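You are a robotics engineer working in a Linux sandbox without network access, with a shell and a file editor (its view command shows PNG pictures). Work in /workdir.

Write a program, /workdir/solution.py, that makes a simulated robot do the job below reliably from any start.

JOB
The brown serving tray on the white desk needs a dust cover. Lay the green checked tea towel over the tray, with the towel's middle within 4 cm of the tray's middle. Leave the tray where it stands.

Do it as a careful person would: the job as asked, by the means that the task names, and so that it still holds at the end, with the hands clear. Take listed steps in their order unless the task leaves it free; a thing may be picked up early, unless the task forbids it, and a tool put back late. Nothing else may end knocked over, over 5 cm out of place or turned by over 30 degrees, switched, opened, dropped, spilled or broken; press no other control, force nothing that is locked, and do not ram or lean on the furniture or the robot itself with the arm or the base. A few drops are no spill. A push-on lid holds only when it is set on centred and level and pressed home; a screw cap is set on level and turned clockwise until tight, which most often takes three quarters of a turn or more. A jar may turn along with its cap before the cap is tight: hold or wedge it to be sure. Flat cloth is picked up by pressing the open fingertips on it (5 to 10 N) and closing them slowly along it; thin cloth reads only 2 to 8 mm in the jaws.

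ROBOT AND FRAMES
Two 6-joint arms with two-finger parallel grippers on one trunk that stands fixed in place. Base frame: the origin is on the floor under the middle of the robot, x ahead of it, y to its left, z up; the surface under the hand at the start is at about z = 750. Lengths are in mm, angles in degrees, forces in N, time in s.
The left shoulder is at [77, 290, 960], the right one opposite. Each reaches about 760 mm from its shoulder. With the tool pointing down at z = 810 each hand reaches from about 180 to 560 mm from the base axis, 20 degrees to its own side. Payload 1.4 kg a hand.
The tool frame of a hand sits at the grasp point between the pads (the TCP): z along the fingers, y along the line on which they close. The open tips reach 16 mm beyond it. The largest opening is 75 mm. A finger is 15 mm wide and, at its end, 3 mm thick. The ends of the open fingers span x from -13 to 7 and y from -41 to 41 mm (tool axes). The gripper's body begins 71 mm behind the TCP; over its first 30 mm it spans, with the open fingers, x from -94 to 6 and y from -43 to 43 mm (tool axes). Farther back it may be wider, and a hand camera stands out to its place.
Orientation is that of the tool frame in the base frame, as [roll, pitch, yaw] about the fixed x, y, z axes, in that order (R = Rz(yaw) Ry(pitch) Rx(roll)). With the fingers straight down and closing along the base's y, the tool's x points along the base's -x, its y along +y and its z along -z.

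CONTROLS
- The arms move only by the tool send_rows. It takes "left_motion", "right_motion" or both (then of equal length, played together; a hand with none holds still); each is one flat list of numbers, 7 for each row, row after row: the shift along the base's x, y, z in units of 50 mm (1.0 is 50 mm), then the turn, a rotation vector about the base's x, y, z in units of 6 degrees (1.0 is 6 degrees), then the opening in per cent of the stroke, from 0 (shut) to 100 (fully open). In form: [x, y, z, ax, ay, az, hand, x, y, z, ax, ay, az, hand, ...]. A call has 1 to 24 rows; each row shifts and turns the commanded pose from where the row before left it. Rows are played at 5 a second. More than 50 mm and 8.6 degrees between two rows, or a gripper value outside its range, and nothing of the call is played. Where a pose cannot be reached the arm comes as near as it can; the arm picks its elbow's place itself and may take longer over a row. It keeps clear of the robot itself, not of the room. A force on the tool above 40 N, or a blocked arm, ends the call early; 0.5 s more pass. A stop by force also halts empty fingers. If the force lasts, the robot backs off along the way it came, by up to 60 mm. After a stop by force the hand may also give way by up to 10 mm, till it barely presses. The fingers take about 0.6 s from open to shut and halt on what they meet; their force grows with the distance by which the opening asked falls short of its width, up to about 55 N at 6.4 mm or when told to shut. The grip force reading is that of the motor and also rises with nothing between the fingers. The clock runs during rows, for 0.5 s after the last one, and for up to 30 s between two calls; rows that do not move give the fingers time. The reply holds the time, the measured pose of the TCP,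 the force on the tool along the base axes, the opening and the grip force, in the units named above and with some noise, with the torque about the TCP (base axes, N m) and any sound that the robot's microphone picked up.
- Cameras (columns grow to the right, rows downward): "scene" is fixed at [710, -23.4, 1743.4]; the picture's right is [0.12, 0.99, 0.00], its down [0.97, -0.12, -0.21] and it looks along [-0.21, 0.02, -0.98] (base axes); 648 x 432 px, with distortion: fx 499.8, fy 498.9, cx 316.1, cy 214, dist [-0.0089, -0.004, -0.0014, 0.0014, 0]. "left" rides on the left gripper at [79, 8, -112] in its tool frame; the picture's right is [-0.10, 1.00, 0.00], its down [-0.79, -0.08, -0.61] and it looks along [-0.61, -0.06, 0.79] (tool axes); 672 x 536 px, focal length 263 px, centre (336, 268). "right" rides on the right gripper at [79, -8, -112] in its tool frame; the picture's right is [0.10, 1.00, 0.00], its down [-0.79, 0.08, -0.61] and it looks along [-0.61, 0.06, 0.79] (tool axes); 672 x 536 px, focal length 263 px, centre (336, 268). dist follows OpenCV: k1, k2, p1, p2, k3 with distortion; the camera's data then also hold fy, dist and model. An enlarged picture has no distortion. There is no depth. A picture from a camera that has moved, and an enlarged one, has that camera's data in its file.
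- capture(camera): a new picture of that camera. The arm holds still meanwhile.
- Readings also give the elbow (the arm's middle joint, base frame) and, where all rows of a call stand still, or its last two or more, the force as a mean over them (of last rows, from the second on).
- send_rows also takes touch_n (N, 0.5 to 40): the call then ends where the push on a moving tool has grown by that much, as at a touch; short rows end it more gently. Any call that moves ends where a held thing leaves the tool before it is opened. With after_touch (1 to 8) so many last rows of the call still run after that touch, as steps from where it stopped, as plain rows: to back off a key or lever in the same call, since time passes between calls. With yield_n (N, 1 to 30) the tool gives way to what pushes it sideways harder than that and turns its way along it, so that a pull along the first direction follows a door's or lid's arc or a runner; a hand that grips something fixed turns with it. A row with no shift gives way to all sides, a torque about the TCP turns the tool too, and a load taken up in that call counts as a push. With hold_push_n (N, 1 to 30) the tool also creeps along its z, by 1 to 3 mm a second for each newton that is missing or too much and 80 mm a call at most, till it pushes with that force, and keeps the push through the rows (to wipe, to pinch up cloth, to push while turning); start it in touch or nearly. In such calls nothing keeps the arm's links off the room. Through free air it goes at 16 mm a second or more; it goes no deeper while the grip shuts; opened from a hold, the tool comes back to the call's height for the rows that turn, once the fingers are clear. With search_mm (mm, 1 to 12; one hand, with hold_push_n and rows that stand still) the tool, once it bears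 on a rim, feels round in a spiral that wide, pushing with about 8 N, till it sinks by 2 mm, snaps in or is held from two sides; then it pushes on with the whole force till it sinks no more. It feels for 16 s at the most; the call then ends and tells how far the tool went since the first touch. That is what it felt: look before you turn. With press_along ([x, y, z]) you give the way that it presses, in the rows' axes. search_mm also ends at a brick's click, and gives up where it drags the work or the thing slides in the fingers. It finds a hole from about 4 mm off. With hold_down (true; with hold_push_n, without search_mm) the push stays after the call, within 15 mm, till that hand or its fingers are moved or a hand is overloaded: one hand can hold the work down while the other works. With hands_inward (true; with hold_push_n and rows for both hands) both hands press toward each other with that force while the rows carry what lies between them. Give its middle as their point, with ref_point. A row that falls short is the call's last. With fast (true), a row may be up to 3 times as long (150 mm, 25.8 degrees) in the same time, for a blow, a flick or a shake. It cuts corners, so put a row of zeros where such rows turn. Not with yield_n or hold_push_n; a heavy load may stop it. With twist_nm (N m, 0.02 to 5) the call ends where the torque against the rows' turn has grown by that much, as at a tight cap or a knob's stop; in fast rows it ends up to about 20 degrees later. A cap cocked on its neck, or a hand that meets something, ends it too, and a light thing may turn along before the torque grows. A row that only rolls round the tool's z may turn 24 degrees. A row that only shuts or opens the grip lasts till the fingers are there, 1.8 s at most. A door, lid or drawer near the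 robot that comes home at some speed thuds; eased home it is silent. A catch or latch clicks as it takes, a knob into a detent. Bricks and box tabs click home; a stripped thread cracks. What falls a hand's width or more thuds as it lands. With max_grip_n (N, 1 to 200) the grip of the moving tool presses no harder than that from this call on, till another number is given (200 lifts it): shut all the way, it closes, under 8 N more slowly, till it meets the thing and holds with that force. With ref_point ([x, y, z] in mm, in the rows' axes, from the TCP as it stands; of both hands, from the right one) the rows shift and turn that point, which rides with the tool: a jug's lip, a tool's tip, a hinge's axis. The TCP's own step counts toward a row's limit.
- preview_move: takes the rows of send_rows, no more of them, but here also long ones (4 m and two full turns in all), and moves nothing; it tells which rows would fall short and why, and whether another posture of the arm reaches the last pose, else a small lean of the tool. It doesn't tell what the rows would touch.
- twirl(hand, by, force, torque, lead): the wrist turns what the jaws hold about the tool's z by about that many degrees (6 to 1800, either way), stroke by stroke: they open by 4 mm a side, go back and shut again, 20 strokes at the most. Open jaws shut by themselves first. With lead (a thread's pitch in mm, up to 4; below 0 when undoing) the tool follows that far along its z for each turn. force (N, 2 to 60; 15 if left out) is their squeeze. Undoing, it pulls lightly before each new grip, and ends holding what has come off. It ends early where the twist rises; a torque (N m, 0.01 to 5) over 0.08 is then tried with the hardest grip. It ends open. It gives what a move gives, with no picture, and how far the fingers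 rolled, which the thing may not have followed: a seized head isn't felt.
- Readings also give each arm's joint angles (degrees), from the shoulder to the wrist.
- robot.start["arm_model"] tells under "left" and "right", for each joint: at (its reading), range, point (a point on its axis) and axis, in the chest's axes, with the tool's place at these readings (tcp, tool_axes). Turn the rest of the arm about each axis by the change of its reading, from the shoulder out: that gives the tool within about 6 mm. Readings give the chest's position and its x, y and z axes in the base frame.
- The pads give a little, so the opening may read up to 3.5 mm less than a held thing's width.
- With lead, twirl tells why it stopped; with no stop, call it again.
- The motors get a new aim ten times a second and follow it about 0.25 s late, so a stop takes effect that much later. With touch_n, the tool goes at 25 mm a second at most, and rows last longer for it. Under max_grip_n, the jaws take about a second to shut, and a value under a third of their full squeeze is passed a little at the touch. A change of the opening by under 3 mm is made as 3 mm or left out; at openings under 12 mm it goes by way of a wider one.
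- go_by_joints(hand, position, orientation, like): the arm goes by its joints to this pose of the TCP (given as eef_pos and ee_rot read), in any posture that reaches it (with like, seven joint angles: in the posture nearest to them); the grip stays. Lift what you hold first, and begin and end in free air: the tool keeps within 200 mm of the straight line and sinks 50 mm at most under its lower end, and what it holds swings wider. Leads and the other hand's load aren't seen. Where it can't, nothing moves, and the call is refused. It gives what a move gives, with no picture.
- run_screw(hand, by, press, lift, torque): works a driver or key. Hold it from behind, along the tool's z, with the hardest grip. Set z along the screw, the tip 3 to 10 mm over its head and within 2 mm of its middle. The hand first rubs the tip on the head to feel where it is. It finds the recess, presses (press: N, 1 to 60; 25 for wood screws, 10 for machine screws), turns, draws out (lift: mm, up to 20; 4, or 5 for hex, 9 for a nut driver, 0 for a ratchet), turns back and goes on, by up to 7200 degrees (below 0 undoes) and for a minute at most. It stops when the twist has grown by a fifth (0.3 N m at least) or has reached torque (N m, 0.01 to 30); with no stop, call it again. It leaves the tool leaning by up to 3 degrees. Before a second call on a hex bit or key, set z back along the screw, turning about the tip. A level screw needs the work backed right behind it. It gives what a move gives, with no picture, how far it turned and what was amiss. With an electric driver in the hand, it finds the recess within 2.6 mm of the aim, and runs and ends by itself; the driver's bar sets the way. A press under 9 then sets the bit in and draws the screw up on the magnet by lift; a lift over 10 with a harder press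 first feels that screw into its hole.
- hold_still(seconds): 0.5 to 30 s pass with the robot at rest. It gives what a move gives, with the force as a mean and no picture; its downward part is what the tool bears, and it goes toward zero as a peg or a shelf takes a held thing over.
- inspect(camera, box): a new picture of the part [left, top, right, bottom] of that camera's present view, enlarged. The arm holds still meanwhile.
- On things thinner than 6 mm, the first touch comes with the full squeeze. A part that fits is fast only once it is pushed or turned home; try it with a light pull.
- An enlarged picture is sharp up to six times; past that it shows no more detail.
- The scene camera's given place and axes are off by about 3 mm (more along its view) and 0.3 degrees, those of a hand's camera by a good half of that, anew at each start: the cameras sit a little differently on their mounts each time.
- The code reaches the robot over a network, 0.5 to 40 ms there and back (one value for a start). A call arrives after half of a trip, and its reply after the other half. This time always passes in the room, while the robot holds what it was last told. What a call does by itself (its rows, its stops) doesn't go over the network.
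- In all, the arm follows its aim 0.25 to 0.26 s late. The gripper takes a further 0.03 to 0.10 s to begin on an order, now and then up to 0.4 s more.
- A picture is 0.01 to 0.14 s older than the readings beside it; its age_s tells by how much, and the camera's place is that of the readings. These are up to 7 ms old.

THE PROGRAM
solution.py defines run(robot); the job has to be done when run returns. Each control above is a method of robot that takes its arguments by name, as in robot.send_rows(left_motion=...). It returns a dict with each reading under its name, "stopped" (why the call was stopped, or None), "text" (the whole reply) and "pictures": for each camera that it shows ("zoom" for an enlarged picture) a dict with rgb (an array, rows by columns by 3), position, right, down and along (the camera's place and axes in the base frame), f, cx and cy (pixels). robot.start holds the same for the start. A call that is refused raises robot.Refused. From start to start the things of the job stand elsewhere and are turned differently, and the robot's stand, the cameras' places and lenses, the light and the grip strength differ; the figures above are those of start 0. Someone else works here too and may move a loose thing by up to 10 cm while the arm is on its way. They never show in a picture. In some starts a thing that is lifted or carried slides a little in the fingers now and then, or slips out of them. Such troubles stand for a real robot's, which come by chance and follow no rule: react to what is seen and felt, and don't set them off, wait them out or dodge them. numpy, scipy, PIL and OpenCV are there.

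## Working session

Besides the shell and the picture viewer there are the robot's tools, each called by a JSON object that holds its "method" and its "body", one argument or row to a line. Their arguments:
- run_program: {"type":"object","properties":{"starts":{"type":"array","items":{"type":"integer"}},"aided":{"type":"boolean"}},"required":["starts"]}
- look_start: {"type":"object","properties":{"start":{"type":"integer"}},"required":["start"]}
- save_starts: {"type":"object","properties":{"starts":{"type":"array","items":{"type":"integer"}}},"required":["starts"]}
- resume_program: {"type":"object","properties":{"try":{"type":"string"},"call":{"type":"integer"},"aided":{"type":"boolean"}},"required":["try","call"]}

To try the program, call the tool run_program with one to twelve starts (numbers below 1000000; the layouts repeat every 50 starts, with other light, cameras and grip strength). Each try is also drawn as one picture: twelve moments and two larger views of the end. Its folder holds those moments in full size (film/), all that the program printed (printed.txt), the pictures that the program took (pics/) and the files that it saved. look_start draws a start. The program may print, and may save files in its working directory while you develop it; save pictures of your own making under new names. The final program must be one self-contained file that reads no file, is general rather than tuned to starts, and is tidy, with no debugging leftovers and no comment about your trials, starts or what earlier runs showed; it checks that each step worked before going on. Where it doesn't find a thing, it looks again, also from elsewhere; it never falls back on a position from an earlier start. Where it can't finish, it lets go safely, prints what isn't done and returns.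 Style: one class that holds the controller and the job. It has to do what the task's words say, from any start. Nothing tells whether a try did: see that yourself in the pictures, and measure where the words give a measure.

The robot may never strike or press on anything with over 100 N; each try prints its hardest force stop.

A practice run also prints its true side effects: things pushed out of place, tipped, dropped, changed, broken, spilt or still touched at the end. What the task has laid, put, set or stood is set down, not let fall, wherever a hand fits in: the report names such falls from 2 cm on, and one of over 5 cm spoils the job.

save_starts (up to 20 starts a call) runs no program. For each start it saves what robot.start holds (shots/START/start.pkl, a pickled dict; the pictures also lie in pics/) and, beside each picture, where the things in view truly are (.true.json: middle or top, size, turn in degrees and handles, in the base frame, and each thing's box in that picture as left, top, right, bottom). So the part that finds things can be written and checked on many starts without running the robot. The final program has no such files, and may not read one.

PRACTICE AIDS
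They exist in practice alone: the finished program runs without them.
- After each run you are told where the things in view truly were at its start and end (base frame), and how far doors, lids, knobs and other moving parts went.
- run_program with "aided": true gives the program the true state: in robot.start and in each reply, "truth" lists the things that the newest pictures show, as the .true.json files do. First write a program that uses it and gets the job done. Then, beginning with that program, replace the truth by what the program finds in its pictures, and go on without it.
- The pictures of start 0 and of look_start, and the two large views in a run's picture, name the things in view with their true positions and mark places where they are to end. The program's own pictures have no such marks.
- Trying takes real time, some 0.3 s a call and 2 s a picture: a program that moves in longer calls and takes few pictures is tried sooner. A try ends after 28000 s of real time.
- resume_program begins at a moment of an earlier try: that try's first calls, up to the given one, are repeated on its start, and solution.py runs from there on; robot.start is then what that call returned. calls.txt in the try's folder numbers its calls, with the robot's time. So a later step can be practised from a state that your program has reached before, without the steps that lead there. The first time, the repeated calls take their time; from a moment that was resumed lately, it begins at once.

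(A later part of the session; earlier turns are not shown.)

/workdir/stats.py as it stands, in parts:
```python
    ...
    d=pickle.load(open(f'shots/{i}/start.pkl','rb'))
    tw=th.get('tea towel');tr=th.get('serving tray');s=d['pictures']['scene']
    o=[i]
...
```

```bash
cd /workdir; mkdir -p dev; cat > dev/geo.py <<'E'
import numpy as np, cv2, pickle, json
def load(i): return pickle.load(open(f'/workdir/shots/{i}/start.pkl','rb'))
def truth(i):
    th={}
    for c in ['left','right','scene']:
        for t in json.load(open(f'/workdir/shots/{i}/pics/000_{c}.true.json'))['things']: th[t['name']]=t
    return th
def project(p,P):
    P=np.asarray(P,float); d=P-np.asarray(p['position'])
    z=d@np.asarray(p['along']); x=d@np.asarray(p['right'])/z; y=d@np.asarray(p['down'])/z
    if p.get('dist') is not None:
        k1,k2,p1,p2,k3=p['dist']; r=x*x+y*y; g=1+k1*r+k2*r*r+k3*r**3
        x,y=x*g+2*p1*x*y+p2*(r+2*x*x), y*g+p1*(r+2*y*y)+2*p2*x*y
    return np.stack([p['cx']+p['f']*x,p['cy']+p.get('fy',p['f'])*y],-1)
def ortho(p,z=751,x0=150,x1=1050,y0=-800,y1=600,s=2):
    X,Y=np.meshgrid(np.arange(x1,x0,-s),np.arange(y1,y0,-s),indexing='ij')
    uv=project(p,np.stack([X,Y,np.full_like(X,z)],-1)).astype(np.float32)
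    return cv2.remap(p['rgb'],uv[...,0],uv[...,1],cv2.INTER_LINEAR)
E
cat > dev/o.py <<'E'
import sys; sys.path.insert(0,'/workdir/dev')
from geo import *
ims=[]
for i in [0,3,7,10,24,23]:
    d=load(i); im=ortho(d['pictures']['scene'])[...,::-1].copy()
    im=cv2.convertScaleAbs(im,alpha=1.6)
    for x in range(200,1050,100): cv2.line(im,(0,(1050-x)//2),(12,(1050-x)//2),(0,255,255)); cv2.putText(im,str(x),(14,(1050-x)//2+4),0,.4,(0,255,255))
    for y in range(-700,600,100): cv2.line(im,((600-y)//2,0),((600-y)//2,10),(0,255,255)); cv2.putText(im,str(y),((600-y)//2-12,22),0,.35,(0,255,255))
    for s in (1,-1):
        for r in (490,640): cv2.circle(im,((600-300*s)//2,(1050-60)//2),r//2,(0,0,255),1)
    cv2.putText(im,str(i),(600,430),0,1,(0,255,255),2)
    ims.append(im)
cv2.imwrite('/workdir/pics/o.png',np.vstack([np.hstack(ims[k:k+2]) for k in (0,2,4)]))
E
python3 dev/o.py
```

```text
(no output)
```

View /workdir/pics/o.png

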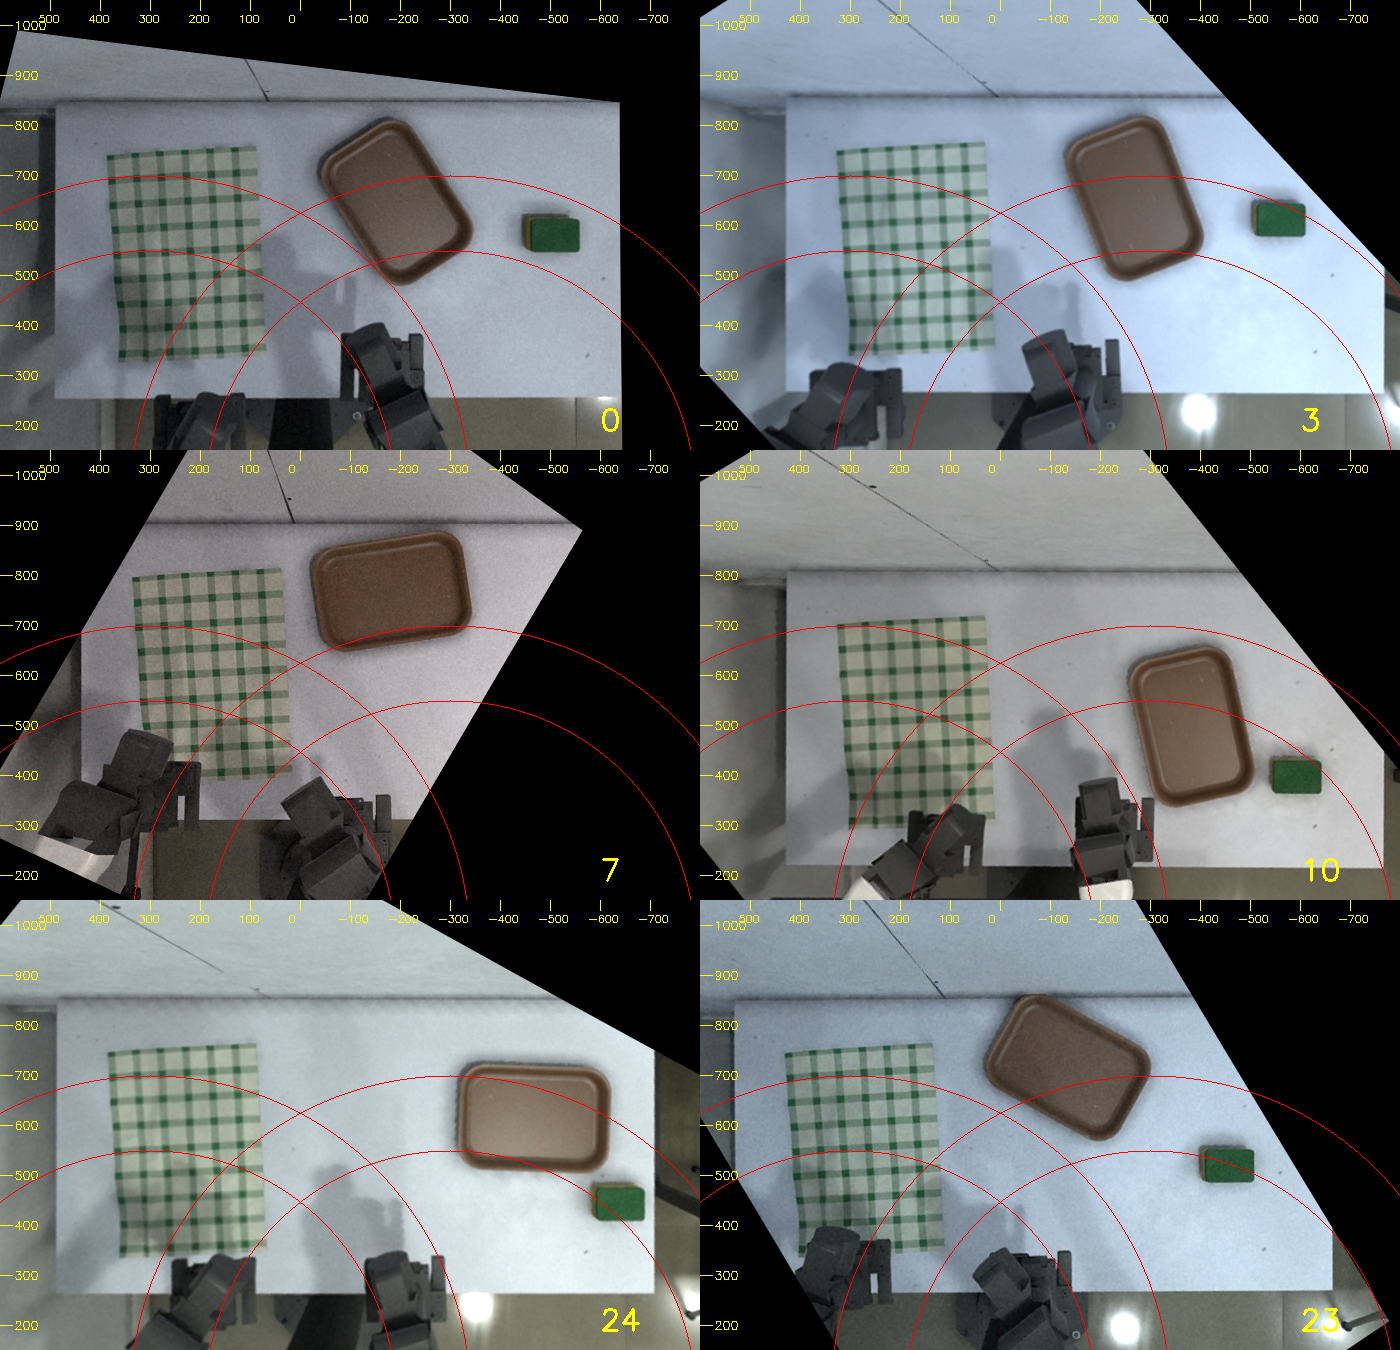

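```bash
cd /workdir; cat > dev/base.py <<'E'
import numpy as np, cv2, time, math
from scipy.spatial.transform import Rotation as Rot
H=('left','right')
SH={'left':np.array([60.,300.]),'right':np.array([60.,-300.])}
def tool(yaw=0,tilt=0,side=0):
    """fingers down, leaning forward (along yaw) by tilt"""
    return Rot.from_euler('z',yaw,degrees=True)*Rot.from_euler('x',side,degrees=True)*Rot.from_euler('y',180-tilt,degrees=True)
def bearing(h,p): return math.degrees(math.atan2(p[1]-SH[h][1],p[0]-SH[h][0]))
class Dev:
    def __init__(s,robot):
        s.r=robot; s.last=robot.start
        s.cmd={h:s.meas(h) for h in H}; s.grip={h:100 for h in H}
        s.truth={t['name']:t for t in robot.start.get('truth',[]) } if isinstance(robot.start.get('truth'),list) else {}
    def meas(s,h): return np.array(s.last[h+'_eef_pos'],float),Rot.from_euler('xyz',s.last[h+'_ee_rot'],degrees=True)
    def show(s,tag,hs=H):
        L=s.last
        for h in hs:
            p,R=s.meas(h)
            print(f"{tag} t={L['clock']} {h[0]} pos={p} cmd-meas={(s.cmd[h][0]-p).round(1)} rot_err={np.degrees((s.cmd[h][1]*R.inv()).as_rotvec()).round(1)} F={L[h+'_wrist_force']} w={L[h+'_width']} gf={L[h+'_finger_force']} q={L[h+'_joint angles']} stop={L['stopped']}")
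    def send(s,rows,**k):
        r=s.r.send_rows(**{h+'_motion':[float(x) for x in np.ravel(v)] for h,v in rows.items()},**k)
        s.last={**s.last,**r}; return r
    def path(s,ways,step=40,rstep=7,tag='',**k):
        """ways: list of dict hand->(pos,R[,grip])"""
        hs=sorted({h for w in ways for h in w}); rows={h:[] for h in hs}
        for w in ways:
            n=1
            for h in w:
                p,R=w[h][:2]; R=R or s.cmd[h][1]
                n=max(n,math.ceil(np.linalg.norm(np.array(p)-s.cmd[h][0])/step),math.ceil(np.degrees((R*s.cmd[h][1].inv()).magnitude())/rstep))
            for h in hs:
                if h in w:
                    p,R=w[h][:2]; R=R or s.cmd[h][1]; p=np.array(p,float)
                    if len(w[h])>2: s.grip[h]=w[h][2]
                else: p,R=s.cmd[h]
                d=(p-s.cmd[h][0])/n/50; a=np.degrees((R*s.cmd[h][1].inv()).as_rotvec())/n/6
                rows[h]+=[[*d,*a,s.grip[h]]]*n; s.cmd[h]=(p,R)
        N=len(rows[hs[0]])
        for i in range(0,N,24):
            r=s.send({h:rows[h][i:i+24] for h in hs},**k)
            if r['stopped']:
                print('STOP',r['text'])
                for h in hs: s.cmd[h]=s.meas(h)
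                break
        s.show(tag,hs); return r
    def go(s,step=40,tag='',opts={},**w): return s.path([w],step=step,tag=tag,**opts)
    def snap(s,cam='scene'):
        r=s.r.capture(camera=cam); 
        for t in r.get('truth',[]) or []:
            s.truth[t['name']]=t
            if t['name']=='tea towel': print('   towel',t['centre'],t['own_corners'],'open',t['lies_open'],'top',t['top_z'])
            if t['name']=='serving tray': print('   tray',t['centre'],t['yaw'])
        return r['pictures'][cam]
E
cat > dev/e1.py <<'E'
def run(robot):
    d=Dev(robot); print(robot.start['truth'])
    c=np.array(d.truth['tea towel']['own_corners'])
    u=(c[2]-c[1]);u/=np.linalg.norm(u); v=(c[0]-c[1]); v/=np.linalg.norm(v)
    g={'left':c[0]+25*u-45*v,'right':c[1]+25*u+45*v}
    R={'left':tool(3,0),'right':tool(25,15)}
    d.go(**{h:([*g[h][:2],830],R[h]) for h in H},tag='above')
    r=d.send({h:[[0]*6+[100]]*3 for h in H}); d.show('still'); print(r['text']); print(r.keys(), list(r['pictures']))
    for h in H:
        d.go(**{h:([*g[h][:2],790],R[h])},tag='near')
        r=d.send({h:[[0,0,-0.1,0,0,0,100]]*10},touch_n=4); print(r['text']); d.show('touch',[h])
        d.snap(h)
        r=d.send({h:[[0]*6+[100]]*3+[[0]*6+[w] for w in np.linspace(95,0,16)]+[[0]*7]*2},hold_push_n=7); print(r['text']); d.show('pinch',[h])
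        d.cmd[h]=d.meas(h); d.grip[h]=0
        d.snap(h)
    d.snap()
    d.go(**{h:(d.cmd[h][0]+[0,0,60],None) for h in H},tag='lift',step=20)
    d.snap(); d.snap('left'); d.snap('right')
    d.go(**{h:(d.cmd[h][0]+[80,0,200],tool(0 if h=='left' else 30,50)) for h in H},tag='lift2')
    d.snap(); d.snap('left'); d.snap('right')
    d.go(**{h:(d.cmd[h][0]+[80,0,190],tool(0 if h=='left' else 35,85)) for h in H},tag='lift3')
    d.snap(); d.snap('left'); d.snap('right')
    d.go(**{h:(d.cmd[h][0]+[0,-150,0],tool(-15 if h=='left' else 25,85)) for h in H},tag='side')
    d.snap(); d.snap('left'); d.snap('right')
    d.go(**{h:(d.cmd[h][0]+[0,150,0],tool(0 if h=='left' else 35,85)) for h in H},tag='back')
    d.go(**{h:(d.cmd[h][0]+[-200,0,-430],R[h]) for h in H},tag='lay')
    d.snap()
    d.send({h:[[0]*6+[60]]*3 for h in H}); d.grip={h:60 for h in H}
    d.go(**{h:(d.cmd[h][0]+[-30,0,120],None) for h in H},tag='up')
    d.snap()
E
cat dev/base.py dev/e1.py > solution.py
```

```text
(no output)
```

{"method": "run_program", "body": {
  "starts": [0],
  "aided": true
}}

```text
start 0: the program ran to its end; ended at 38 s after 35 calls; force stops 0; side effects: none; picture: runs/004_start0/film.png
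truly, at the start (base frame, mm): tea towel middle [550.0, 221.0, 751.0], its own corners [[337.0, 357.0, 752.0], [350.0, 62.0, 751.0], [766.0, 85.0, 754.0], [748.0, 382.0, 752.0]], 99% lying open; tray top [655.0, -194.0, 754.0], turned -147.0 degrees; serving tray middle [655.0, -194.0, 761.0], turned -147.0 degrees
truly, at the end (base frame, mm): tea towel middle [424.0, 251.0, 759.0], its own corners [[301.0, 361.0, 751.0], [307.0, 96.0, 751.0], [566.0, 167.0, 756.0], [427.0, 378.0, 751.0]], 49% lying open; tray top [655.0, -194.0, 754.0], turned -147.0 degrees
34.0, 396.0, 884.0]] open 0.15 top 1227.0
   towel [567.0, 258.0, 1053.0] [[543.0, 340.0, 1177.0], [547.0, 112.0, 1132.0], [598.0, 152.0, 833.0], [536.0, 397.0, 884.0]] open 0.15 top 1227.0
   towel [567.0, 258.0, 1054.0] [[543.0, 340.0, 1177.0], [547.0, 112.0, 1132.0], [595.0, 153.0, 832.0], [539.0, 399.0, 885.0]] open 0.15 top 1227.0
side t=30.1 l pos=[ 522.7  169.5 1211.1] cmd-meas=[ 3.6 -2.   4.4] rot_err=[-0.3 -0.9  0.1] F=[-5.7, 2.5, -6.2] w=3.5 gf=7.8 q=[16.1, -4.2, 0.0, 95.1, 5.1, 91.1, 0.0] stop=None
side t=30.1 r pos=[ 546.2  -31.6 1184.1] cmd-meas=[ 2.7 11.5 37.6] rot_err=[ 1.7 -3.   1.9] F=[6.6, 4.3, 3.8] w=1.8 gf=55.0 q=[31.2, 12.5, 0.0, 80.9, 5.1, 98.0, 0.9] stop=None
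   towel [554.0, 96.0, 1056.0] [[548.0, 179.0, 1180.0], [549.0, -39.0, 1133.0], [539.0, 0.0, 832.0], [518.0, 175.0, 884.0]] open 0.11 top 1231.0
   towel [553.0, 96.0, 1056.0] [[548.0, 179.0, 1180.0], [549.0, -39.0, 1133.0], [536.0, 1.0, 832.0], [516.0, 171.0, 884.0]] open 0.11 top 1231.0
   towel [553.0, 97.0, 1056.0] [[548.0, 179.0, 1180.0], [549.0, -39.0, 1133.0], [533.0, 2.0, 832.0], [514.0, 168.0, 885.0]] open 0.11 top 1232.0
back t=31.4 l pos=[ 527.1  316.3 1211.2] cmd-meas=[-0.8  1.2  4.3] rot_err=[ 0.1 -0.8 -0.1] F=[4.1, -0.8, 3.8] w=3.5 gf=7.2 q=[-3.0, -7.1, 0.0, 97.8, 5.2, 87.1, -0.2] stop=None
back t=31.4 r pos=[ 544.4  114.7 1193.2] cmd-meas=[ 4.5 15.2 28.5] rot_err=[ 1.7 -1.5  2.4] F=[-6.2, -6.1, -4.4] w=1.8 gf=54.8 q=[43.3, 35.1, 0.0, 47.6, 14.7, 100.6, 0.7] stop=None
lay t=34.5 l pos=[326.  315.6 788.9] cmd-meas=[ 0.3  1.9 -3.4] rot_err=[0.3 0.1 0.3] F=[-5.6, -0.7, 0.4] w=3.5 gf=6.9 q=[-3.4, 23.7, 0.0, 123.2, 33.0, 89.7, -0.8] stop=None
lay t=34.5 r pos=[352.2 124.3 772.9] cmd-meas=[-3.3  5.6 18.8] rot_err=[0.8 0.5 0.3] F=[0.3, -2.9, 4.5] w=1.8 gf=54.6 q=[55.7, 63.1, 0.0, 54.9, 49.4, 98.5, 30.0] stop=None
   towel [425.0, 249.0, 760.0] [[306.0, 330.0, 768.0], [320.0, 92.0, 753.0], [566.0, 167.0, 756.0], [427.0, 378.0, 751.0]] open 0.46 top 791.0
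   tray [655.0, -194.0, 761.0] -147.0
up t=37.8 l pos=[295.1 316.3 904.3] cmd-meas=[1.2 1.2 1.2] rot_err=[ 0.2 -0.7 -0. ] F=[0.7, 0.0, -2.5] w=45.1 gf=0.0 q=[-4.0, 5.0, 0.0, 117.0, 58.7, 89.8, -1.0] stop=None
up t=37.8 r pos=[314.2 115.4 867.6] cmd-meas=[ 4.7 14.5 44.1] rot_err=[ 1.4 -0.   0.4] F=[-1.3, -2.7, -2.8] w=45.1 gf=0.1 q=[58.8, 50.5, 0.0, 56.8, 61.4, 99.1, 33.2] stop=None
   towel [424.0, 251.0, 759.0] [[301.0, 361.0, 751.0], [307.0, 96.0, 751.0], [566.0, 167.0, 756.0], [427.0, 378.0, 751.0]] open 0.49 top 786.0
```

```bash
cd /workdir; ls runs/004_start0 runs/004_start0/pics | head -80; cut -c1-260 runs/004_start0/printed.txt | grep -v -e '^left_' -e '^right_' -e '^chest' | head -90
```

```text
runs/004_start0:
calls.txt
film
film.png
pics
printed.txt
solution.py

runs/004_start0/pics:
000_left.json
000_left.png
000_right.json
000_right.png
000_scene.json
000_scene.png
006_left.json
006_left.png
009_left.json
009_left.png
012_right.json
012_right.png
015_right.json
015_right.png
016_scene.json
016_scene.png
018_scene.json
018_scene.png
019_left.json
019_left.png
020_right.json
020_right.png
022_scene.json
022_scene.png
023_left.json
023_left.png
024_right.json
024_right.png
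026_scene.json
026_scene.png
027_left.json
027_left.png
028_right.json
028_right.png
030_scene.json
030_scene.png
031_left.json
031_left.png
032_right.json
032_right.png
035_scene.json
035_scene.png
038_scene.json
038_scene.png
[{'name': 'tea towel', 'centre': [550.0, 221.0, 751.0], 'corners': [[766.0, 85.0, 754.0], [748.0, 382.0, 752.0], [337.0, 357.0, 752.0], [350.0, 62.0, 751.0]], 'top_z': 762.0, 'own_corners': [[337.0, 357.0, 752.0], [350.0, 62.0, 751.0], [766.0, 85.0, 754.0], [7
above t=2.1 l pos=[362.6 314.5 835.3] cmd-meas=[ 1.3 -1.1 -5.3] rot_err=[ 0.2 -0.2 -0. ] F=[-4.1, -1.3, -0.3] w=74.9 gf=0.0 q=[-2.8, 24.3, 0.0, 109.1, 46.7, 89.8, 0.2] stop=None
above t=2.1 r pos=[370.3 109.4 834.4] cmd-meas=[ 2.7 -1.1 -4.4] rot_err=[-0.5 -0.1  0.2] F=[-8.7, -11.6, -0.1] w=74.9 gf=0.1 q=[52.7, 57.9, 0.0, 50.9, 57.6, 96.6, 27.2] stop=None
still t=3.2 l pos=[362.6 314.3 835.4] cmd-meas=[ 1.3 -0.9 -5.4] rot_err=[ 0.2 -0.2 -0. ] F=[-2.0, -0.9, 0.9] w=74.9 gf=0.0 q=[-2.8, 24.3, 0.0, 109.1, 46.7, 89.8, 0.2] stop=None
still t=3.2 r pos=[370.6 109.6 834.6] cmd-meas=[ 2.4 -1.3 -4.6] rot_err=[-0.5 -0.   0.3] F=[-4.2, -5.5, -0.8] w=74.9 gf=0.1 q=[52.7, 57.9, 0.0, 50.8, 57.6, 96.6, 27.2] stop=None
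clock: 3.2
left joints allow a turn about the tool's z of: [120.0, -120.0]
right joints allow a turn about the tool's z of: [90.0, -150.0]
dict_keys(['stopped', 'text', 'clock', 'left_eef_pos', 'left_ee_rot', 'left_wrist_force', 'left_mean force', 'left_moment', 'left_width', 'left_finger_force', 'left_joint angles', 'left_elbow', 'right_eef_pos', 'right_ee_rot', 'right_wrist_force', 'right_mean 
near t=4.0 l pos=[365.1 314.1 796.1] cmd-meas=[-1.2 -0.7 -6.1] rot_err=[ 0.2  0.4 -0.1] F=[4.0, -0.1, 0.6] w=74.9 gf=0.0 q=[-2.8, 29.1, 0.0, 112.4, 38.1, 89.8, 0.2] stop=None
clock: 6.0
left joints allow a turn about the tool's z of: [120.0, -120.0]
stopped in row 7 (left hand): the force on the tool changed by as much as was asked; the commanded pose now lies on the row's line, as far along as the tool got
touch t=6.0 l pos=[365.3 313.4 767.7] cmd-meas=[-1.4  0.  22.3] rot_err=[0.1 0.2 0.1] F=[-4.0, -0.4, 1.2] w=74.9 gf=0.0 q=[-2.6, 33.2, 0.0, 113.7, 32.9, 89.9, 0.3] stop=stopped in row 7 (left hand): the force on the tool changed by as much as was asked; the co
   towel [550.0, 222.0, 751.0] [[335.0, 357.0, 752.0], [350.0, 62.0, 751.0], [766.0, 85.0, 754.0], [748.0, 382.0, 752.0]] open 0.99 top 761.0
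   tray [655.0, -194.0, 761.0] -147.0
clock: 15.5
left joints allow a turn about the tool's z of: [120.0, -120.0]
pinch t=15.5 l pos=[366.3 317.5 765.5] cmd-meas=[-2.4 -4.1 24.5] rot_err=[-1.1  0.2  0.1] F=[-2.8, 0.1, 10.6] w=3.8 gf=8.3 q=[-2.7, 33.7, 0.0, 113.5, 32.5, 91.1, 0.2] stop=None
   towel [541.0, 233.0, 752.0] [[342.0, 330.0, 751.0], [330.0, 96.0, 751.0], [748.0, 84.0, 754.0], [745.0, 383.0, 752.0]] open 0.92 top 770.0
   tray [655.0, -194.0, 761.0] -147.0
near t=16.2 r pos=[371.7 111.7 801.8] cmd-meas=[  1.3  -3.4 -11.8] rot_err=[-1.4  0.5  0.3] F=[3.5, 4.8, 0.9] w=74.9 gf=0.1 q=[52.7, 58.9, 0.0, 56.6, 49.8, 96.6, 27.3] stop=None
clock: 17.1
right joints allow a turn about the tool's z of: [90.0, -150.0]
stopped in row 2 (right hand): the force on the tool changed by as much as was asked; the commanded pose now lies on the row's line, as far along as the tool got
touch t=17.1 r pos=[369.4 108.3 799.7] cmd-meas=[ 3.6  0.  -9.7] rot_err=[-0.5 -0.   0.3] F=[-0.7, -1.2, -0.7] w=74.9 gf=0.1 q=[52.8, 59.0, 0.0, 56.7, 50.5, 96.6, 27.3] stop=stopped in row 2 (right hand): the force on the tool changed by as much as was asked; 
   towel [541.0, 233.0, 752.0] [[342.0, 332.0, 751.0], [330.0, 96.0, 751.0], [747.0, 85.0, 754.0], [743.0, 383.0, 752.0]] open 0.93 top 770.0
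   tray [655.0, -194.0, 761.0] -147.0
clock: 23.4
right joints allow a turn about the tool's z of: [90.0, -150.0]
pinch t=23.4 r pos=[388.9 129.9 771.7] cmd-meas=[-15.9 -21.6  18.3] rot_err=[-3.6  1.4  0. ] F=[-5.8, -6.4, 7.9] w=1.8 gf=55.1 q=[52.3, 66.0, 0.0, 49.9, 46.9, 95.8, 26.8] stop=None
   towel [540.0, 234.0, 753.0] [[342.0, 332.0, 751.0], [361.0, 98.0, 762.0], [743.0, 83.0, 754.0], [744.0, 382.0, 752.0]] open 0.89 top 770.0
   tray [655.0, -194.0, 761.0] -147.0
   towel [540.0, 234.0, 753.0] [[342.0, 332.0, 751.0], [361.0, 98.0, 762.0], [743.0, 83.0, 754.0], [744.0, 382.0, 752.0]] open 0.89 top 770.0
   tray [655.0, -194.0, 761.0] -147.0
lift t=24.8 l pos=[362.3 317.8 820.1] cmd-meas=[ 4.  -0.3  5.4] rot_err=[ 0.2 -0.7 -0.2] F=[0.0, -0.9, -1.7] w=3.5 gf=7.2 q=[-2.9, 26.2, 0.0, 110.4, 43.8, 90.9, 0.1] stop=None
lift t=24.8 r pos=[383.4 120.3 792.2] cmd-meas=[ 5.5  9.6 39.5] rot_err=[ 2.9 -2.  -0.1] F=[-7.4, -7.3, -1.0] w=1.8 gf=54.3 q=[52.2, 66.0, 0.0, 44.8, 55.5, 96.0, 26.6] stop=None
   towel [533.0, 236.0, 762.0] [[342.0, 332.0, 799.0], [343.0, 99.0, 778.0], [737.0, 90.0, 754.0], [729.0, 388.0, 752.0]] open 0.87 top 822.0
   tray [655.0, -194.0, 761.0] -147.0
   towel [533.0, 236.0, 762.0] [[342.0, 332.0, 799.0], [343.0, 99.0, 778.0], [737.0, 90.0, 754.0], [729.0, 388.0, 752.0]] open 0.87 top 822.0
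   tray [655.0, -194.0, 761.0] -147.0
   towel [533.0, 236.0, 762.0] [[342.0, 332.0, 799.0], [343.0, 98.0, 778.0], [737.0, 90.0, 754.0], [729.0, 388.0, 752.0]] open 0.87 top 822.0
   tray [655.0, -194.0, 761.0] -147.0
lift2 t=26.9 l pos=[ 445.3  320.2 1020.2] cmd-meas=[ 1.  -2.7  5.3] rot_err=[ 0.1 -0.9 -0. ] F=[-0.8, -1.3, 0.4] w=3.5 gf=7.5 q=[-4.0, -8.4, 0.0, 114.5, 24.9, 87.0, -2.5] stop=None
lift2 t=26.9 r pos=[462.5 117.8 988.1] cmd-meas=[ 6.4 12.1 43.6] rot_err=[ 3.3 -2.6  1.2] F=[-3.9, -5.0, -4.3] w=1.8 gf=54.6 q=[49.6, 41.7, 0.0, 55.0, 39.5, 105.9, 13.7] stop=None
   towel [515.0, 259.0, 867.0] [[448.0, 334.0, 986.0], [442.0, 106.0, 939.0], [640.0, 134.0, 754.0], [615.0, 429.0, 751.0]] open 0.41 top 1034.0
   tray [655.0, -194.0, 761.0] -147.0
   towel [515.0, 259.0, 867.0] [[448.0, 334.0, 986.0], [442.0, 106.0, 939.0], [640.0, 134.0, 754.0], [615.0, 429.0, 751.0]] open 0.41 top 1034.0
   tray [655.0, -194.0, 761.0] -147.0
   towel [515.0, 259.0, 867.0] [[447.0, 334.0, 986.0], [441.0, 106.0, 939.0], [640.0, 134.0, 754.0], [615.0, 429.0, 751.0]] open 0.41 top 1034.0
   tray [655.0, -194.0, 761.0] -147.0
lift3 t=28.7 l pos=[ 522.4  321.9 1206.1] cmd-meas=[ 3.9 -4.4  9.4] rot_err=[-0.3 -1.3 -0.3] F=[-6.0, 1.4, -5.3] w=3.5 gf=6.7 q=[-4.0, -8.1, 0.0, 99.2, 5.2, 86.4, -0.7] stop=None
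lift3 t=28.7 r pos=[ 544.3  117.3 1184.8] cmd-meas=[ 4.6 12.6 36.9] rot_err=[ 2.4 -2.6  2.4] F=[-7.7, -7.2, -5.1] w=1.8 gf=54.8 q=[43.5, 35.9, 0.0, 46.8, 15.9, 100.8, 1.1] stop=None
   towel [567.0, 258.0, 1053.0] [[543.0, 340.0, 1177.0], [547.0, 112.0, 1132.0], [599.0, 152.0, 833.0], [534.0, 396.0, 884.0]] open 0.15 top 1227.0
   towel [567.0, 258.0, 1053.0] [[543.0, 340.0, 1177.0], [547.0, 112.0, 1132.0], [598.0, 152.0, 833.0], [536.0, 397.0, 884.0]] open 0.15 top 1227.0
   towel [567.0, 258.0, 1054.0] [[543.0, 340.0, 1177.0], [547.0, 112.0, 1132.0], [595.0, 153.0, 832.0], [539.0, 399.0, 885.0]] open 0.15 top 1227.0
side t=30.1 l pos=[ 522.7  169.5 1211.1] cmd-meas=[ 3.6 -2.   4.4] rot_err=[-0.3 -0.9  0.1] F=[-5.7, 2.5, -6.2] w=3.5 gf=7.8 q=[16.1, -4.2, 0.0, 95.1, 5.1, 91.1, 0.0] stop=None
side t=30.1 r pos=[ 546.2  -31.6 1184.1] cmd-meas=[ 2.7 11.5 37.6] rot_err=[ 1.7 -3.   1.9] F=[6.6, 4.3, 3.8] w=1.8 gf=55.0 q=[31.2, 12.5, 0.0, 80.9, 5.1, 98.0, 0.9] stop=None
   towel [554.0, 96.0, 1056.0] [[548.0, 179.0, 1180.0], [549.0, -39.0, 1133.0], [539.0, 0.0, 832.0], [518.0, 175.0, 884.0]] open 0.11 top 1231.0
   towel [553.0, 96.0, 1056.0] [[548.0, 179.0, 1180.0], [549.0, -39.0, 1133.0], [536.0, 1.0, 832.0], [516.0, 171.0, 884.0]] open 0.11 top 1231.0
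   towel [553.0, 97.0, 1056.0] [[548.0, 179.0, 1180.0], [549.0, -39.0, 1133.0], [533.0, 2.0, 832.0], [514.0, 168.0, 885.0]] open 0.11 top 1232.0
back t=31.4 l pos=[ 527.1  316.3 1211.2] cmd-meas=[-0.8  1.2  4.3] rot_err=[ 0.1 -0.8 -0.1] F=[4.1, -0.8, 3.8] w=3.5 gf=7.2 q=[-3.0, -7.1, 0.0, 97.8, 5.2, 87.1, -0.2] stop=None
back t=31.4 r pos=[ 544.4  114.7 1193.2] cmd-meas=[ 4.5 15.2 28.5] rot_err=[ 1.7 -1.5  2.4] F=[-6.2, -6.1, -4.4] w=1.8 gf=54.8 q=[43.3, 35.1, 0.0, 47.6, 14.7, 100.6, 0.7] stop=None
lay t=34.5 l pos=[326.  315.6 788.9] cmd-meas=[ 0.3  1.9 -3.4] rot_err=[0.3 0.1 0.3] F=[-5.6, -0.7, 0.4] w=3.5 gf=6.9 q=[-3.4, 23.7, 0.0, 123.2, 33.0, 89.7, -0.8] stop=None
lay t=34.5 r pos=[352.2 124.3 772.9] cmd-meas=[-3.3  5.6 18.8] rot_err=[0.8 0.5 0.3] F=[0.3, -2.9, 4.5] w=1.8 gf=54.6 q=[55.7, 63.1, 0.0, 54.9, 49.4, 98.5, 30.0] stop=None
   towel [425.0, 249.0, 760.0] [[306.0, 330.0, 768.0], [320.0, 92.0, 753.0], [566.0, 167.0, 756.0], [427.0, 378.0, 751.0]] open 0.46 top 791.0
   tray [655.0, -194.0, 761.0] -147.0
up t=37.8 l pos=[295.1 316.3 904.3] cmd-meas=[1.2 1.2 1.2] rot_err=[ 0.2 -0.7 -0. ] F=[0.7, 0.0, -2.5] w=45.1 gf=0.0 q=[-4.0, 5.0, 0.0, 117.0, 58.7, 89.8, -1.0] stop=None
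up t=37.8 r pos=[314.2 115.4 867.6] cmd-meas=[ 4.7 14.5 44.1] rot_err=[ 1.4 -0.   0.4] F=[-1.3, -2.7, -2.8] w=45.1 gf=0.1 q=[58.8, 50.5, 0.0, 56.8, 61.4, 99.1, 33.2] stop=None
   towel [424.0, 251.0, 759.0] [[301.0, 361.0, 751.0], [307.0, 96.0, 751.0], [566.0, 167.0, 756.0], [427.0, 378.0, 751.0]] open 0.49 top 786.0
```

View /workdir/runs/004_start0/film.png

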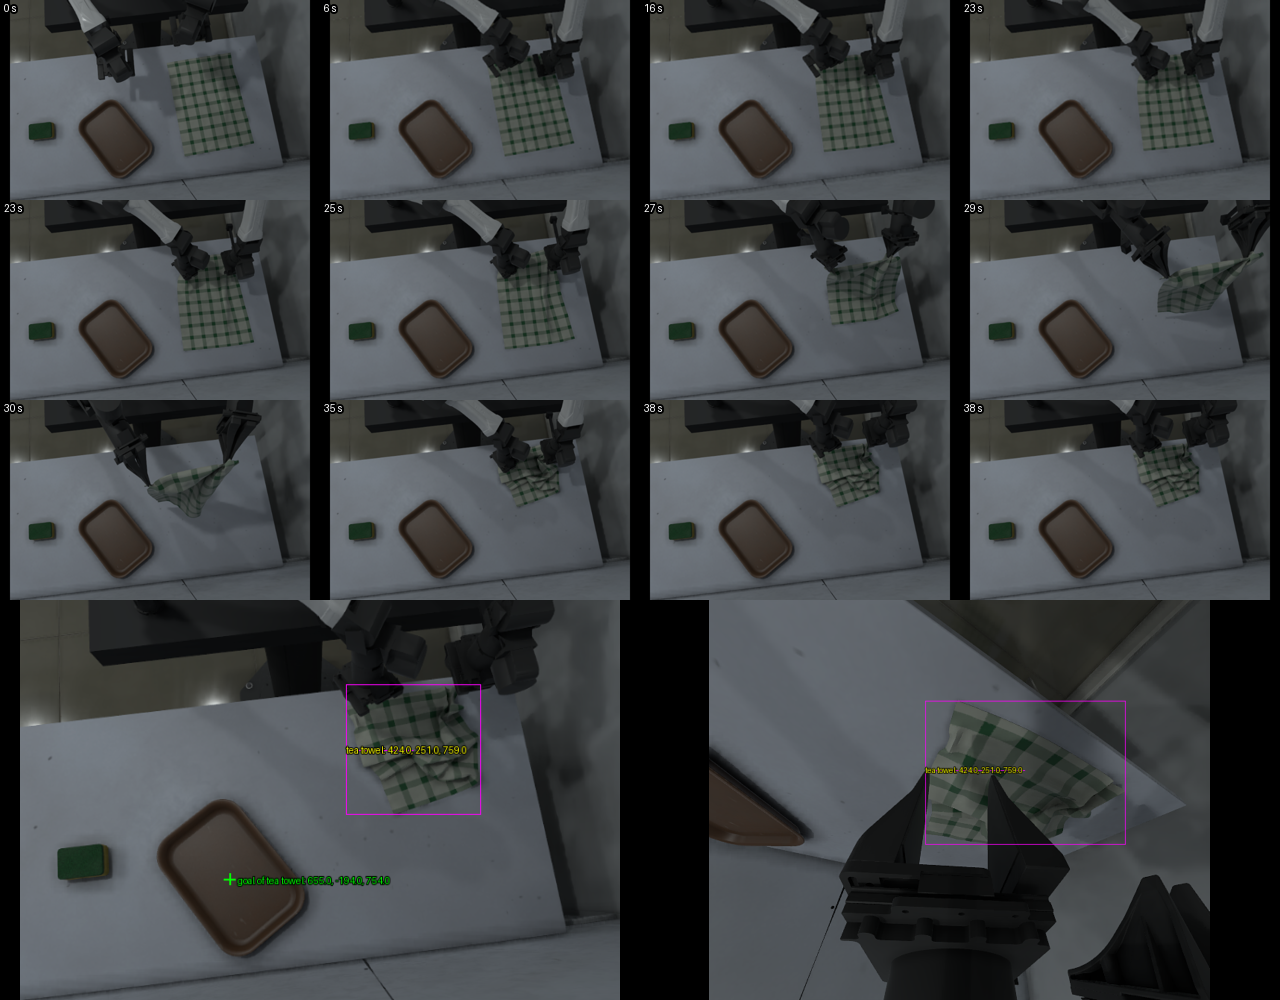

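```bash
cd /workdir; cat > dev/mont.py <<'E'
import sys,cv2,numpy as np,glob,os
def mont(files,out,cols=3,w=560,gain=1.7):
    ims=[]
    for f in files:
        im=cv2.imread(f); h=int(w*0.75)
        sc=min(w/im.shape[1],h/im.shape[0]); im=cv2.resize(im,None,fx=sc,fy=sc,interpolation=cv2.INTER_AREA)
        c=np.zeros((h,w,3),np.uint8); c[:im.shape[0],:im.shape[1]]=cv2.convertScaleAbs(im,alpha=gain)
        cv2.putText(c,'/'.join(f.split('/')[-3::2])[:-4],(4,16),0,.5,(0,255,255),1); ims.append(c)
    while len(ims)%cols: ims.append(np.zeros_like(ims[0]))
    cv2.imwrite(out,np.vstack([np.hstack(ims[i:i+cols]) for i in range(0,len(ims),cols)]))
if __name__=='__main__':
    cols=int(sys.argv[1]); w=int(sys.argv[2])
    mont(sys.argv[3:],'/workdir/pics/m.png',cols,w)
E
cd runs/004_start0/pics; python3 /workdir/dev/mont.py 3 520 $PWD/{006_left,009_left,015_right,019_left,020_right,023_left,024_right,027_left,031_left}.png; cat ../calls.txt | cut -c1-150 | head -20; grep -A12 'clock: 3.2' ../printed.txt | head -30; grep dict_keys ../printed.txt
```

```text
1 2.1 s send_rows
2 3.2 s send_rows
3 4.0 s send_rows
4 6.0 s send_rows
5 6.0 s capture
6 15.5 s send_rows
7 15.5 s capture
8 16.2 s send_rows
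9 17.1 s send_rows
10 17.1 s capture
11 23.4 s send_rows
12 23.4 s capture
13 23.4 s capture
14 24.8 s send_rows
15 24.8 s capture
16 24.8 s capture
17 24.8 s capture
18 26.9 s send_rows
19 26.9 s capture
20 27.0 s capture
clock: 3.2
left_eef_pos: [362.6, 314.3, 835.4]
left_ee_rot: [-179.8, -0.2, -177.0]
left_wrist_force: [-2.0, -0.9, 0.9]
left_mean force: [-2.26, -0.55, 1.07]
left_moment: [-0.03, 0.03, 0.05]
left_width: 74.9
left_finger_force: 0.0
left_joint angles: [-2.8, 24.3, 0.0, 109.1, 46.7, 89.8, 0.2]
left_elbow: [189.0, 305.9, 1201.3]
right_eef_pos: [370.6, 109.6, 834.6]
right_ee_rot: [179.5, 15.2, -155.4]
right_wrist_force: [-4.2, -5.5, -0.8]
dict_keys(['stopped', 'text', 'clock', 'left_eef_pos', 'left_ee_rot', 'left_wrist_force', 'left_mean force', 'left_moment', 'left_width', 'left_finger_force', 'left_joint angles', 'left_elbow', 'right_eef_pos', 'right_ee_rot', 'right_wrist_force', 'right_mean force', 'right_moment', 'right_width', 'right_finger_force', 'right_joint angles', 'right_elbow', "left joints allow a turn about the tool's z of", "right joints allow a turn about the tool's z of", 'chest position', 'chest axes', 'truth', 'pictures']) []
```

View /workdir/pics/m.png

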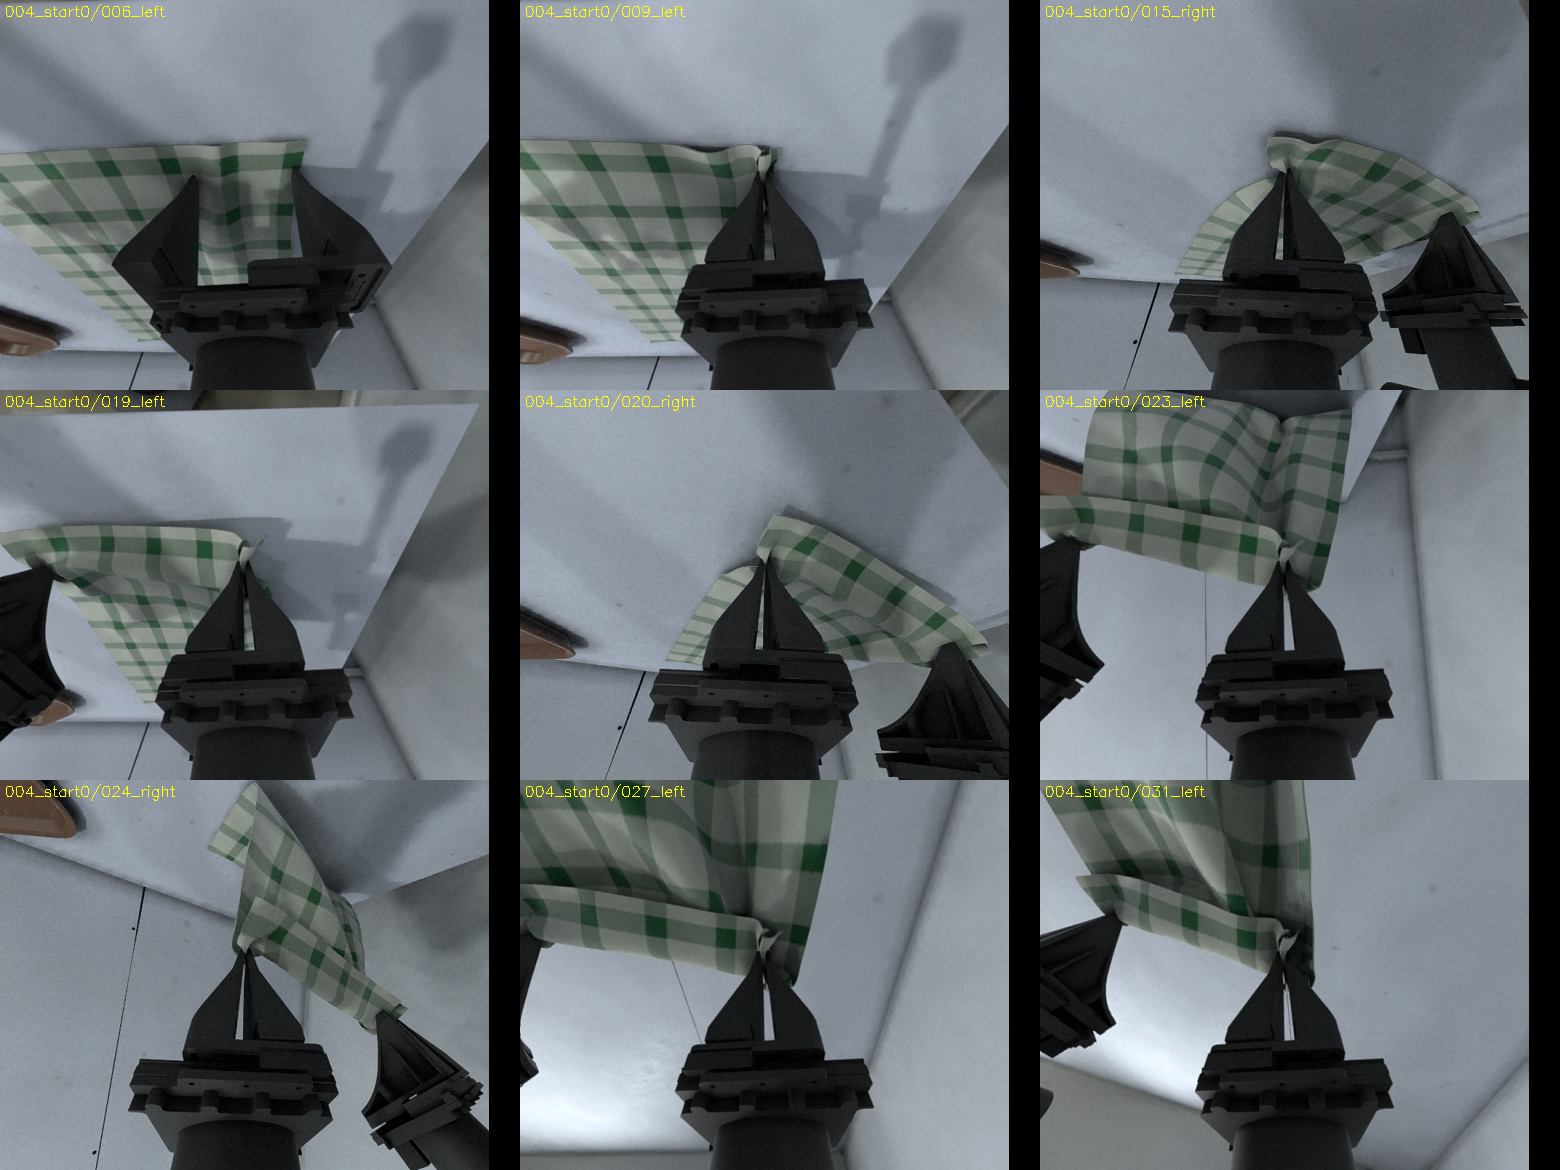

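```bash
cd /workdir; which gcc g++ cc clang; cat >> dev/base.py <<'E'
def ik(h,p,R):
    M=R.as_matrix(); X,Y,Z=M.T
    W=np.asarray(p,float)-44*X-166.3*Z
    d=W[:2]-SH[h]; b=math.atan2(d[1],d[0]); er=np.array([math.cos(b),math.sin(b),0]); et=np.array([-er[1],er[0],0])
    pit=math.atan2(Z@er,Z[2])%(2*math.pi); wy=math.asin(np.clip(Z@et,-1,1))
    r=np.hypot(*d)-20-74*math.sin(pit); z=W[2]-960-74*math.cos(pit); D=math.hypot(r,z)
    c=np.clip((D*D-264**2-252**2)/(2*264*252),-1,1); e=math.acos(c)
    q2=math.atan2(r,z)-math.atan2(252*math.sin(e),264+252*math.cos(e))
    q4=math.degrees(e)+13.75; q5=math.degrees(pit-q2)-q4
    x0=np.cross(et,math.sin(pit)*er+math.cos(pit)*np.array([0,0,1.])); y0=np.cross(Z,x0)
    roll=math.degrees(math.atan2(X@y0,X@x0))
    return D,np.array([math.degrees(b),math.degrees(q2),q4,q5,math.degrees(wy),roll])
def lean(h,p,yaw,tilt):
    b=math.radians(bearing(h,p))
    return Rot.from_rotvec(-math.radians(tilt)*np.array([-math.sin(b),math.cos(b),0]))*tool(yaw)
def auto(h,p,yaw,t0=0,D=505):
    for t in np.arange(t0,86,1.):
        R=lean(h,p,yaw,t); d,q=ik(h,p,R)
        if d<=D and abs(q[3])<84: break
    return R
def pinch_pose(h,p,yaw):
    for t in np.arange(0,38,1.):
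        R=tool(yaw,t); d,q=ik(h,p,R)
        if d<=500: break
    print('pinch tilt',t,'D',d,q.round())
    return R
def V(a): return np.array([math.cos(math.radians(a)),math.sin(math.radians(a))])
def settle(d,h,p,R,n=2,tol=4):
    for i in range(n):
        m,Rm=d.meas(h); e=np.array(p)-m
        if np.linalg.norm(e)<tol: break
        d.go(**{h:(d.cmd[h][0]+e,R*Rm.inv()*d.cmd[h][1])},tag='settle')
def pinch(d,h,xy,yaw,op=70,z0=750,push=7):
    R=pinch_pose(h,[*xy,z0+14],yaw); Z=R.as_matrix()[:,2]
    P=np.array([*xy,z0])-16*Z
    d.go(**{h:(P+[0,0,60],R,op)},tag='above')
    d.go(**{h:(P+[0,0,4],R)},tag='near',step=20)
    settle(d,h,P+[0,0,3],R,1)
    r=d.send({h:[[0]*6+[op]]*3+[[0]*6+[w] for w in np.linspace(op-5,18,8)]+[[0]*7]*2},hold_push_n=push); d.show('pinch',[h])
    d.cmd[h]=d.meas(h); d.grip[h]=0
    d.go(**{h:(d.cmd[h][0]+[0,0,40],None)},tag='lift',step=20)
    for i in range(2):
        m=d.meas(h); d.cmd[h]=m
        d.go(**{h:(P+[0,0,40],R)},tag='sync',step=20)
    d.cmd[h]=d.meas(h)
    return R
E
cat > dev/e2.py <<'E'
def run(robot):
    d=Dev(robot); d.snap()
    c=np.array(d.truth['tea towel']['own_corners'])[:,:2]; C0=c.mean(0)
    u=(c[2]-c[1]);u/=np.linalg.norm(u); v=(c[0]-c[1]); v/=np.linalg.norm(v)
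    T=np.array(d.truth['tray']['top'][:2]); ty=d.truth['tray']['yaw']
    key=int(T[0]); h='right'
    if key==556: g=-180*u-120*v; yaw=20; a1=-58-34   # corner
    if key==497: g=-125*v; yaw=60; a1=13-90          # long edge
    if key==536: g=-185*u; yaw=20; a1=-76          # short edge
    pinch(d,h,C0+g,yaw,op=60)
    d.snap(); d.snap(h)
    r=np.linalg.norm(g); a0=math.degrees(math.atan2(g[1],g[0])); a0=(a0+270)%360-270
    k=138**2/r; Q0=C0-k*V(a0); Q1=T-k*V(a1); L=np.linalg.norm(Q1-Q0)
    from scipy.interpolate import CubicHermiteSpline as HS
    S=HS([0,1],[Q0,Q1],[V(a0)*L*.35,V(a1)*L*.8]); ways=[]
    for i,s in enumerate(np.linspace(0,1,41)[1:]):
        t=S(s,1); a=math.degrees(math.atan2(t[1],t[0])); a=(a+270)%360-270
        G=S(s)+(r+k)*V(a); p=[*G,825]; y=yaw+(a-a0); y=np.clip(y,bearing(h,p)-100,bearing(h,p)+100)
        ways.append({h:(p,auto(h,p,y))})
    print([np.round(w[h][0][:2]) for w in ways[::4]])
    for i in range(0,40,8):
        d.path(ways[i:i+8],step=25,tag='drag'); d.snap()
    d.snap(h)
    d.go(**{h:(d.cmd[h][0]-[0,0,45],None)},tag='down')
    d.send({h:[[0]*6+[60]]*3}); d.grip[h]=60
    d.go(**{h:(d.cmd[h][0]+[0,0,100],None)},tag='up')
    d.go(**{h:([250,-350,950],tool(0))},tag='home')
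    d.snap()
E
cat dev/base.py dev/e2.py > solution.py; python3 -c "
from solution import *
print(ik('right',[370.3,109.4,834.4],Rot.from_euler('xyz',[179.5,15.2,-155.4],degrees=True)))
print(ik('left',[362.6,314.3,835.4],Rot.from_euler('xyz',[-179.8,-0.2,-177],degrees=True)))
print(ik('left',[308.9,123.9,994.9],Rot.from_euler('xyz',[-179.5,0.1,179.8],degrees=True)))
print(lean('right',[500,-300,800],0,30).as_matrix())
"
```

```text
(489.01470566466526, array([52.75739103, 57.83148982, 50.98396186, 57.48270977, -6.66288302,
       27.2892792 ]))
(347.5420268511656, array([  2.8390902 ,  24.36784085, 109.10366177,  46.72793491,
        -0.20056089,  -0.1609098 ]))
(422.4160808059799, array([-30.85315132,  15.20628962,  83.87481769,  80.57794299,
        -0.37915003, -30.65384309]))
[[-0.8660254  0.         0.5      ]
 [ 0.         1.         0.       ]
 [-0.5        0.        -0.8660254]]
which: no gcc in (/usr/local/sbin:/usr/local/bin:/usr/sbin:/usr/bin:/sbin:/bin)
which: no g++ in (/usr/local/sbin:/usr/local/bin:/usr/sbin:/usr/bin:/sbin:/bin)
which: no cc in (/usr/local/sbin:/usr/local/bin:/usr/sbin:/usr/bin:/sbin:/bin)
which: no clang in (/usr/local/sbin:/usr/local/bin:/usr/sbin:/usr/bin:/sbin:/bin)
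```

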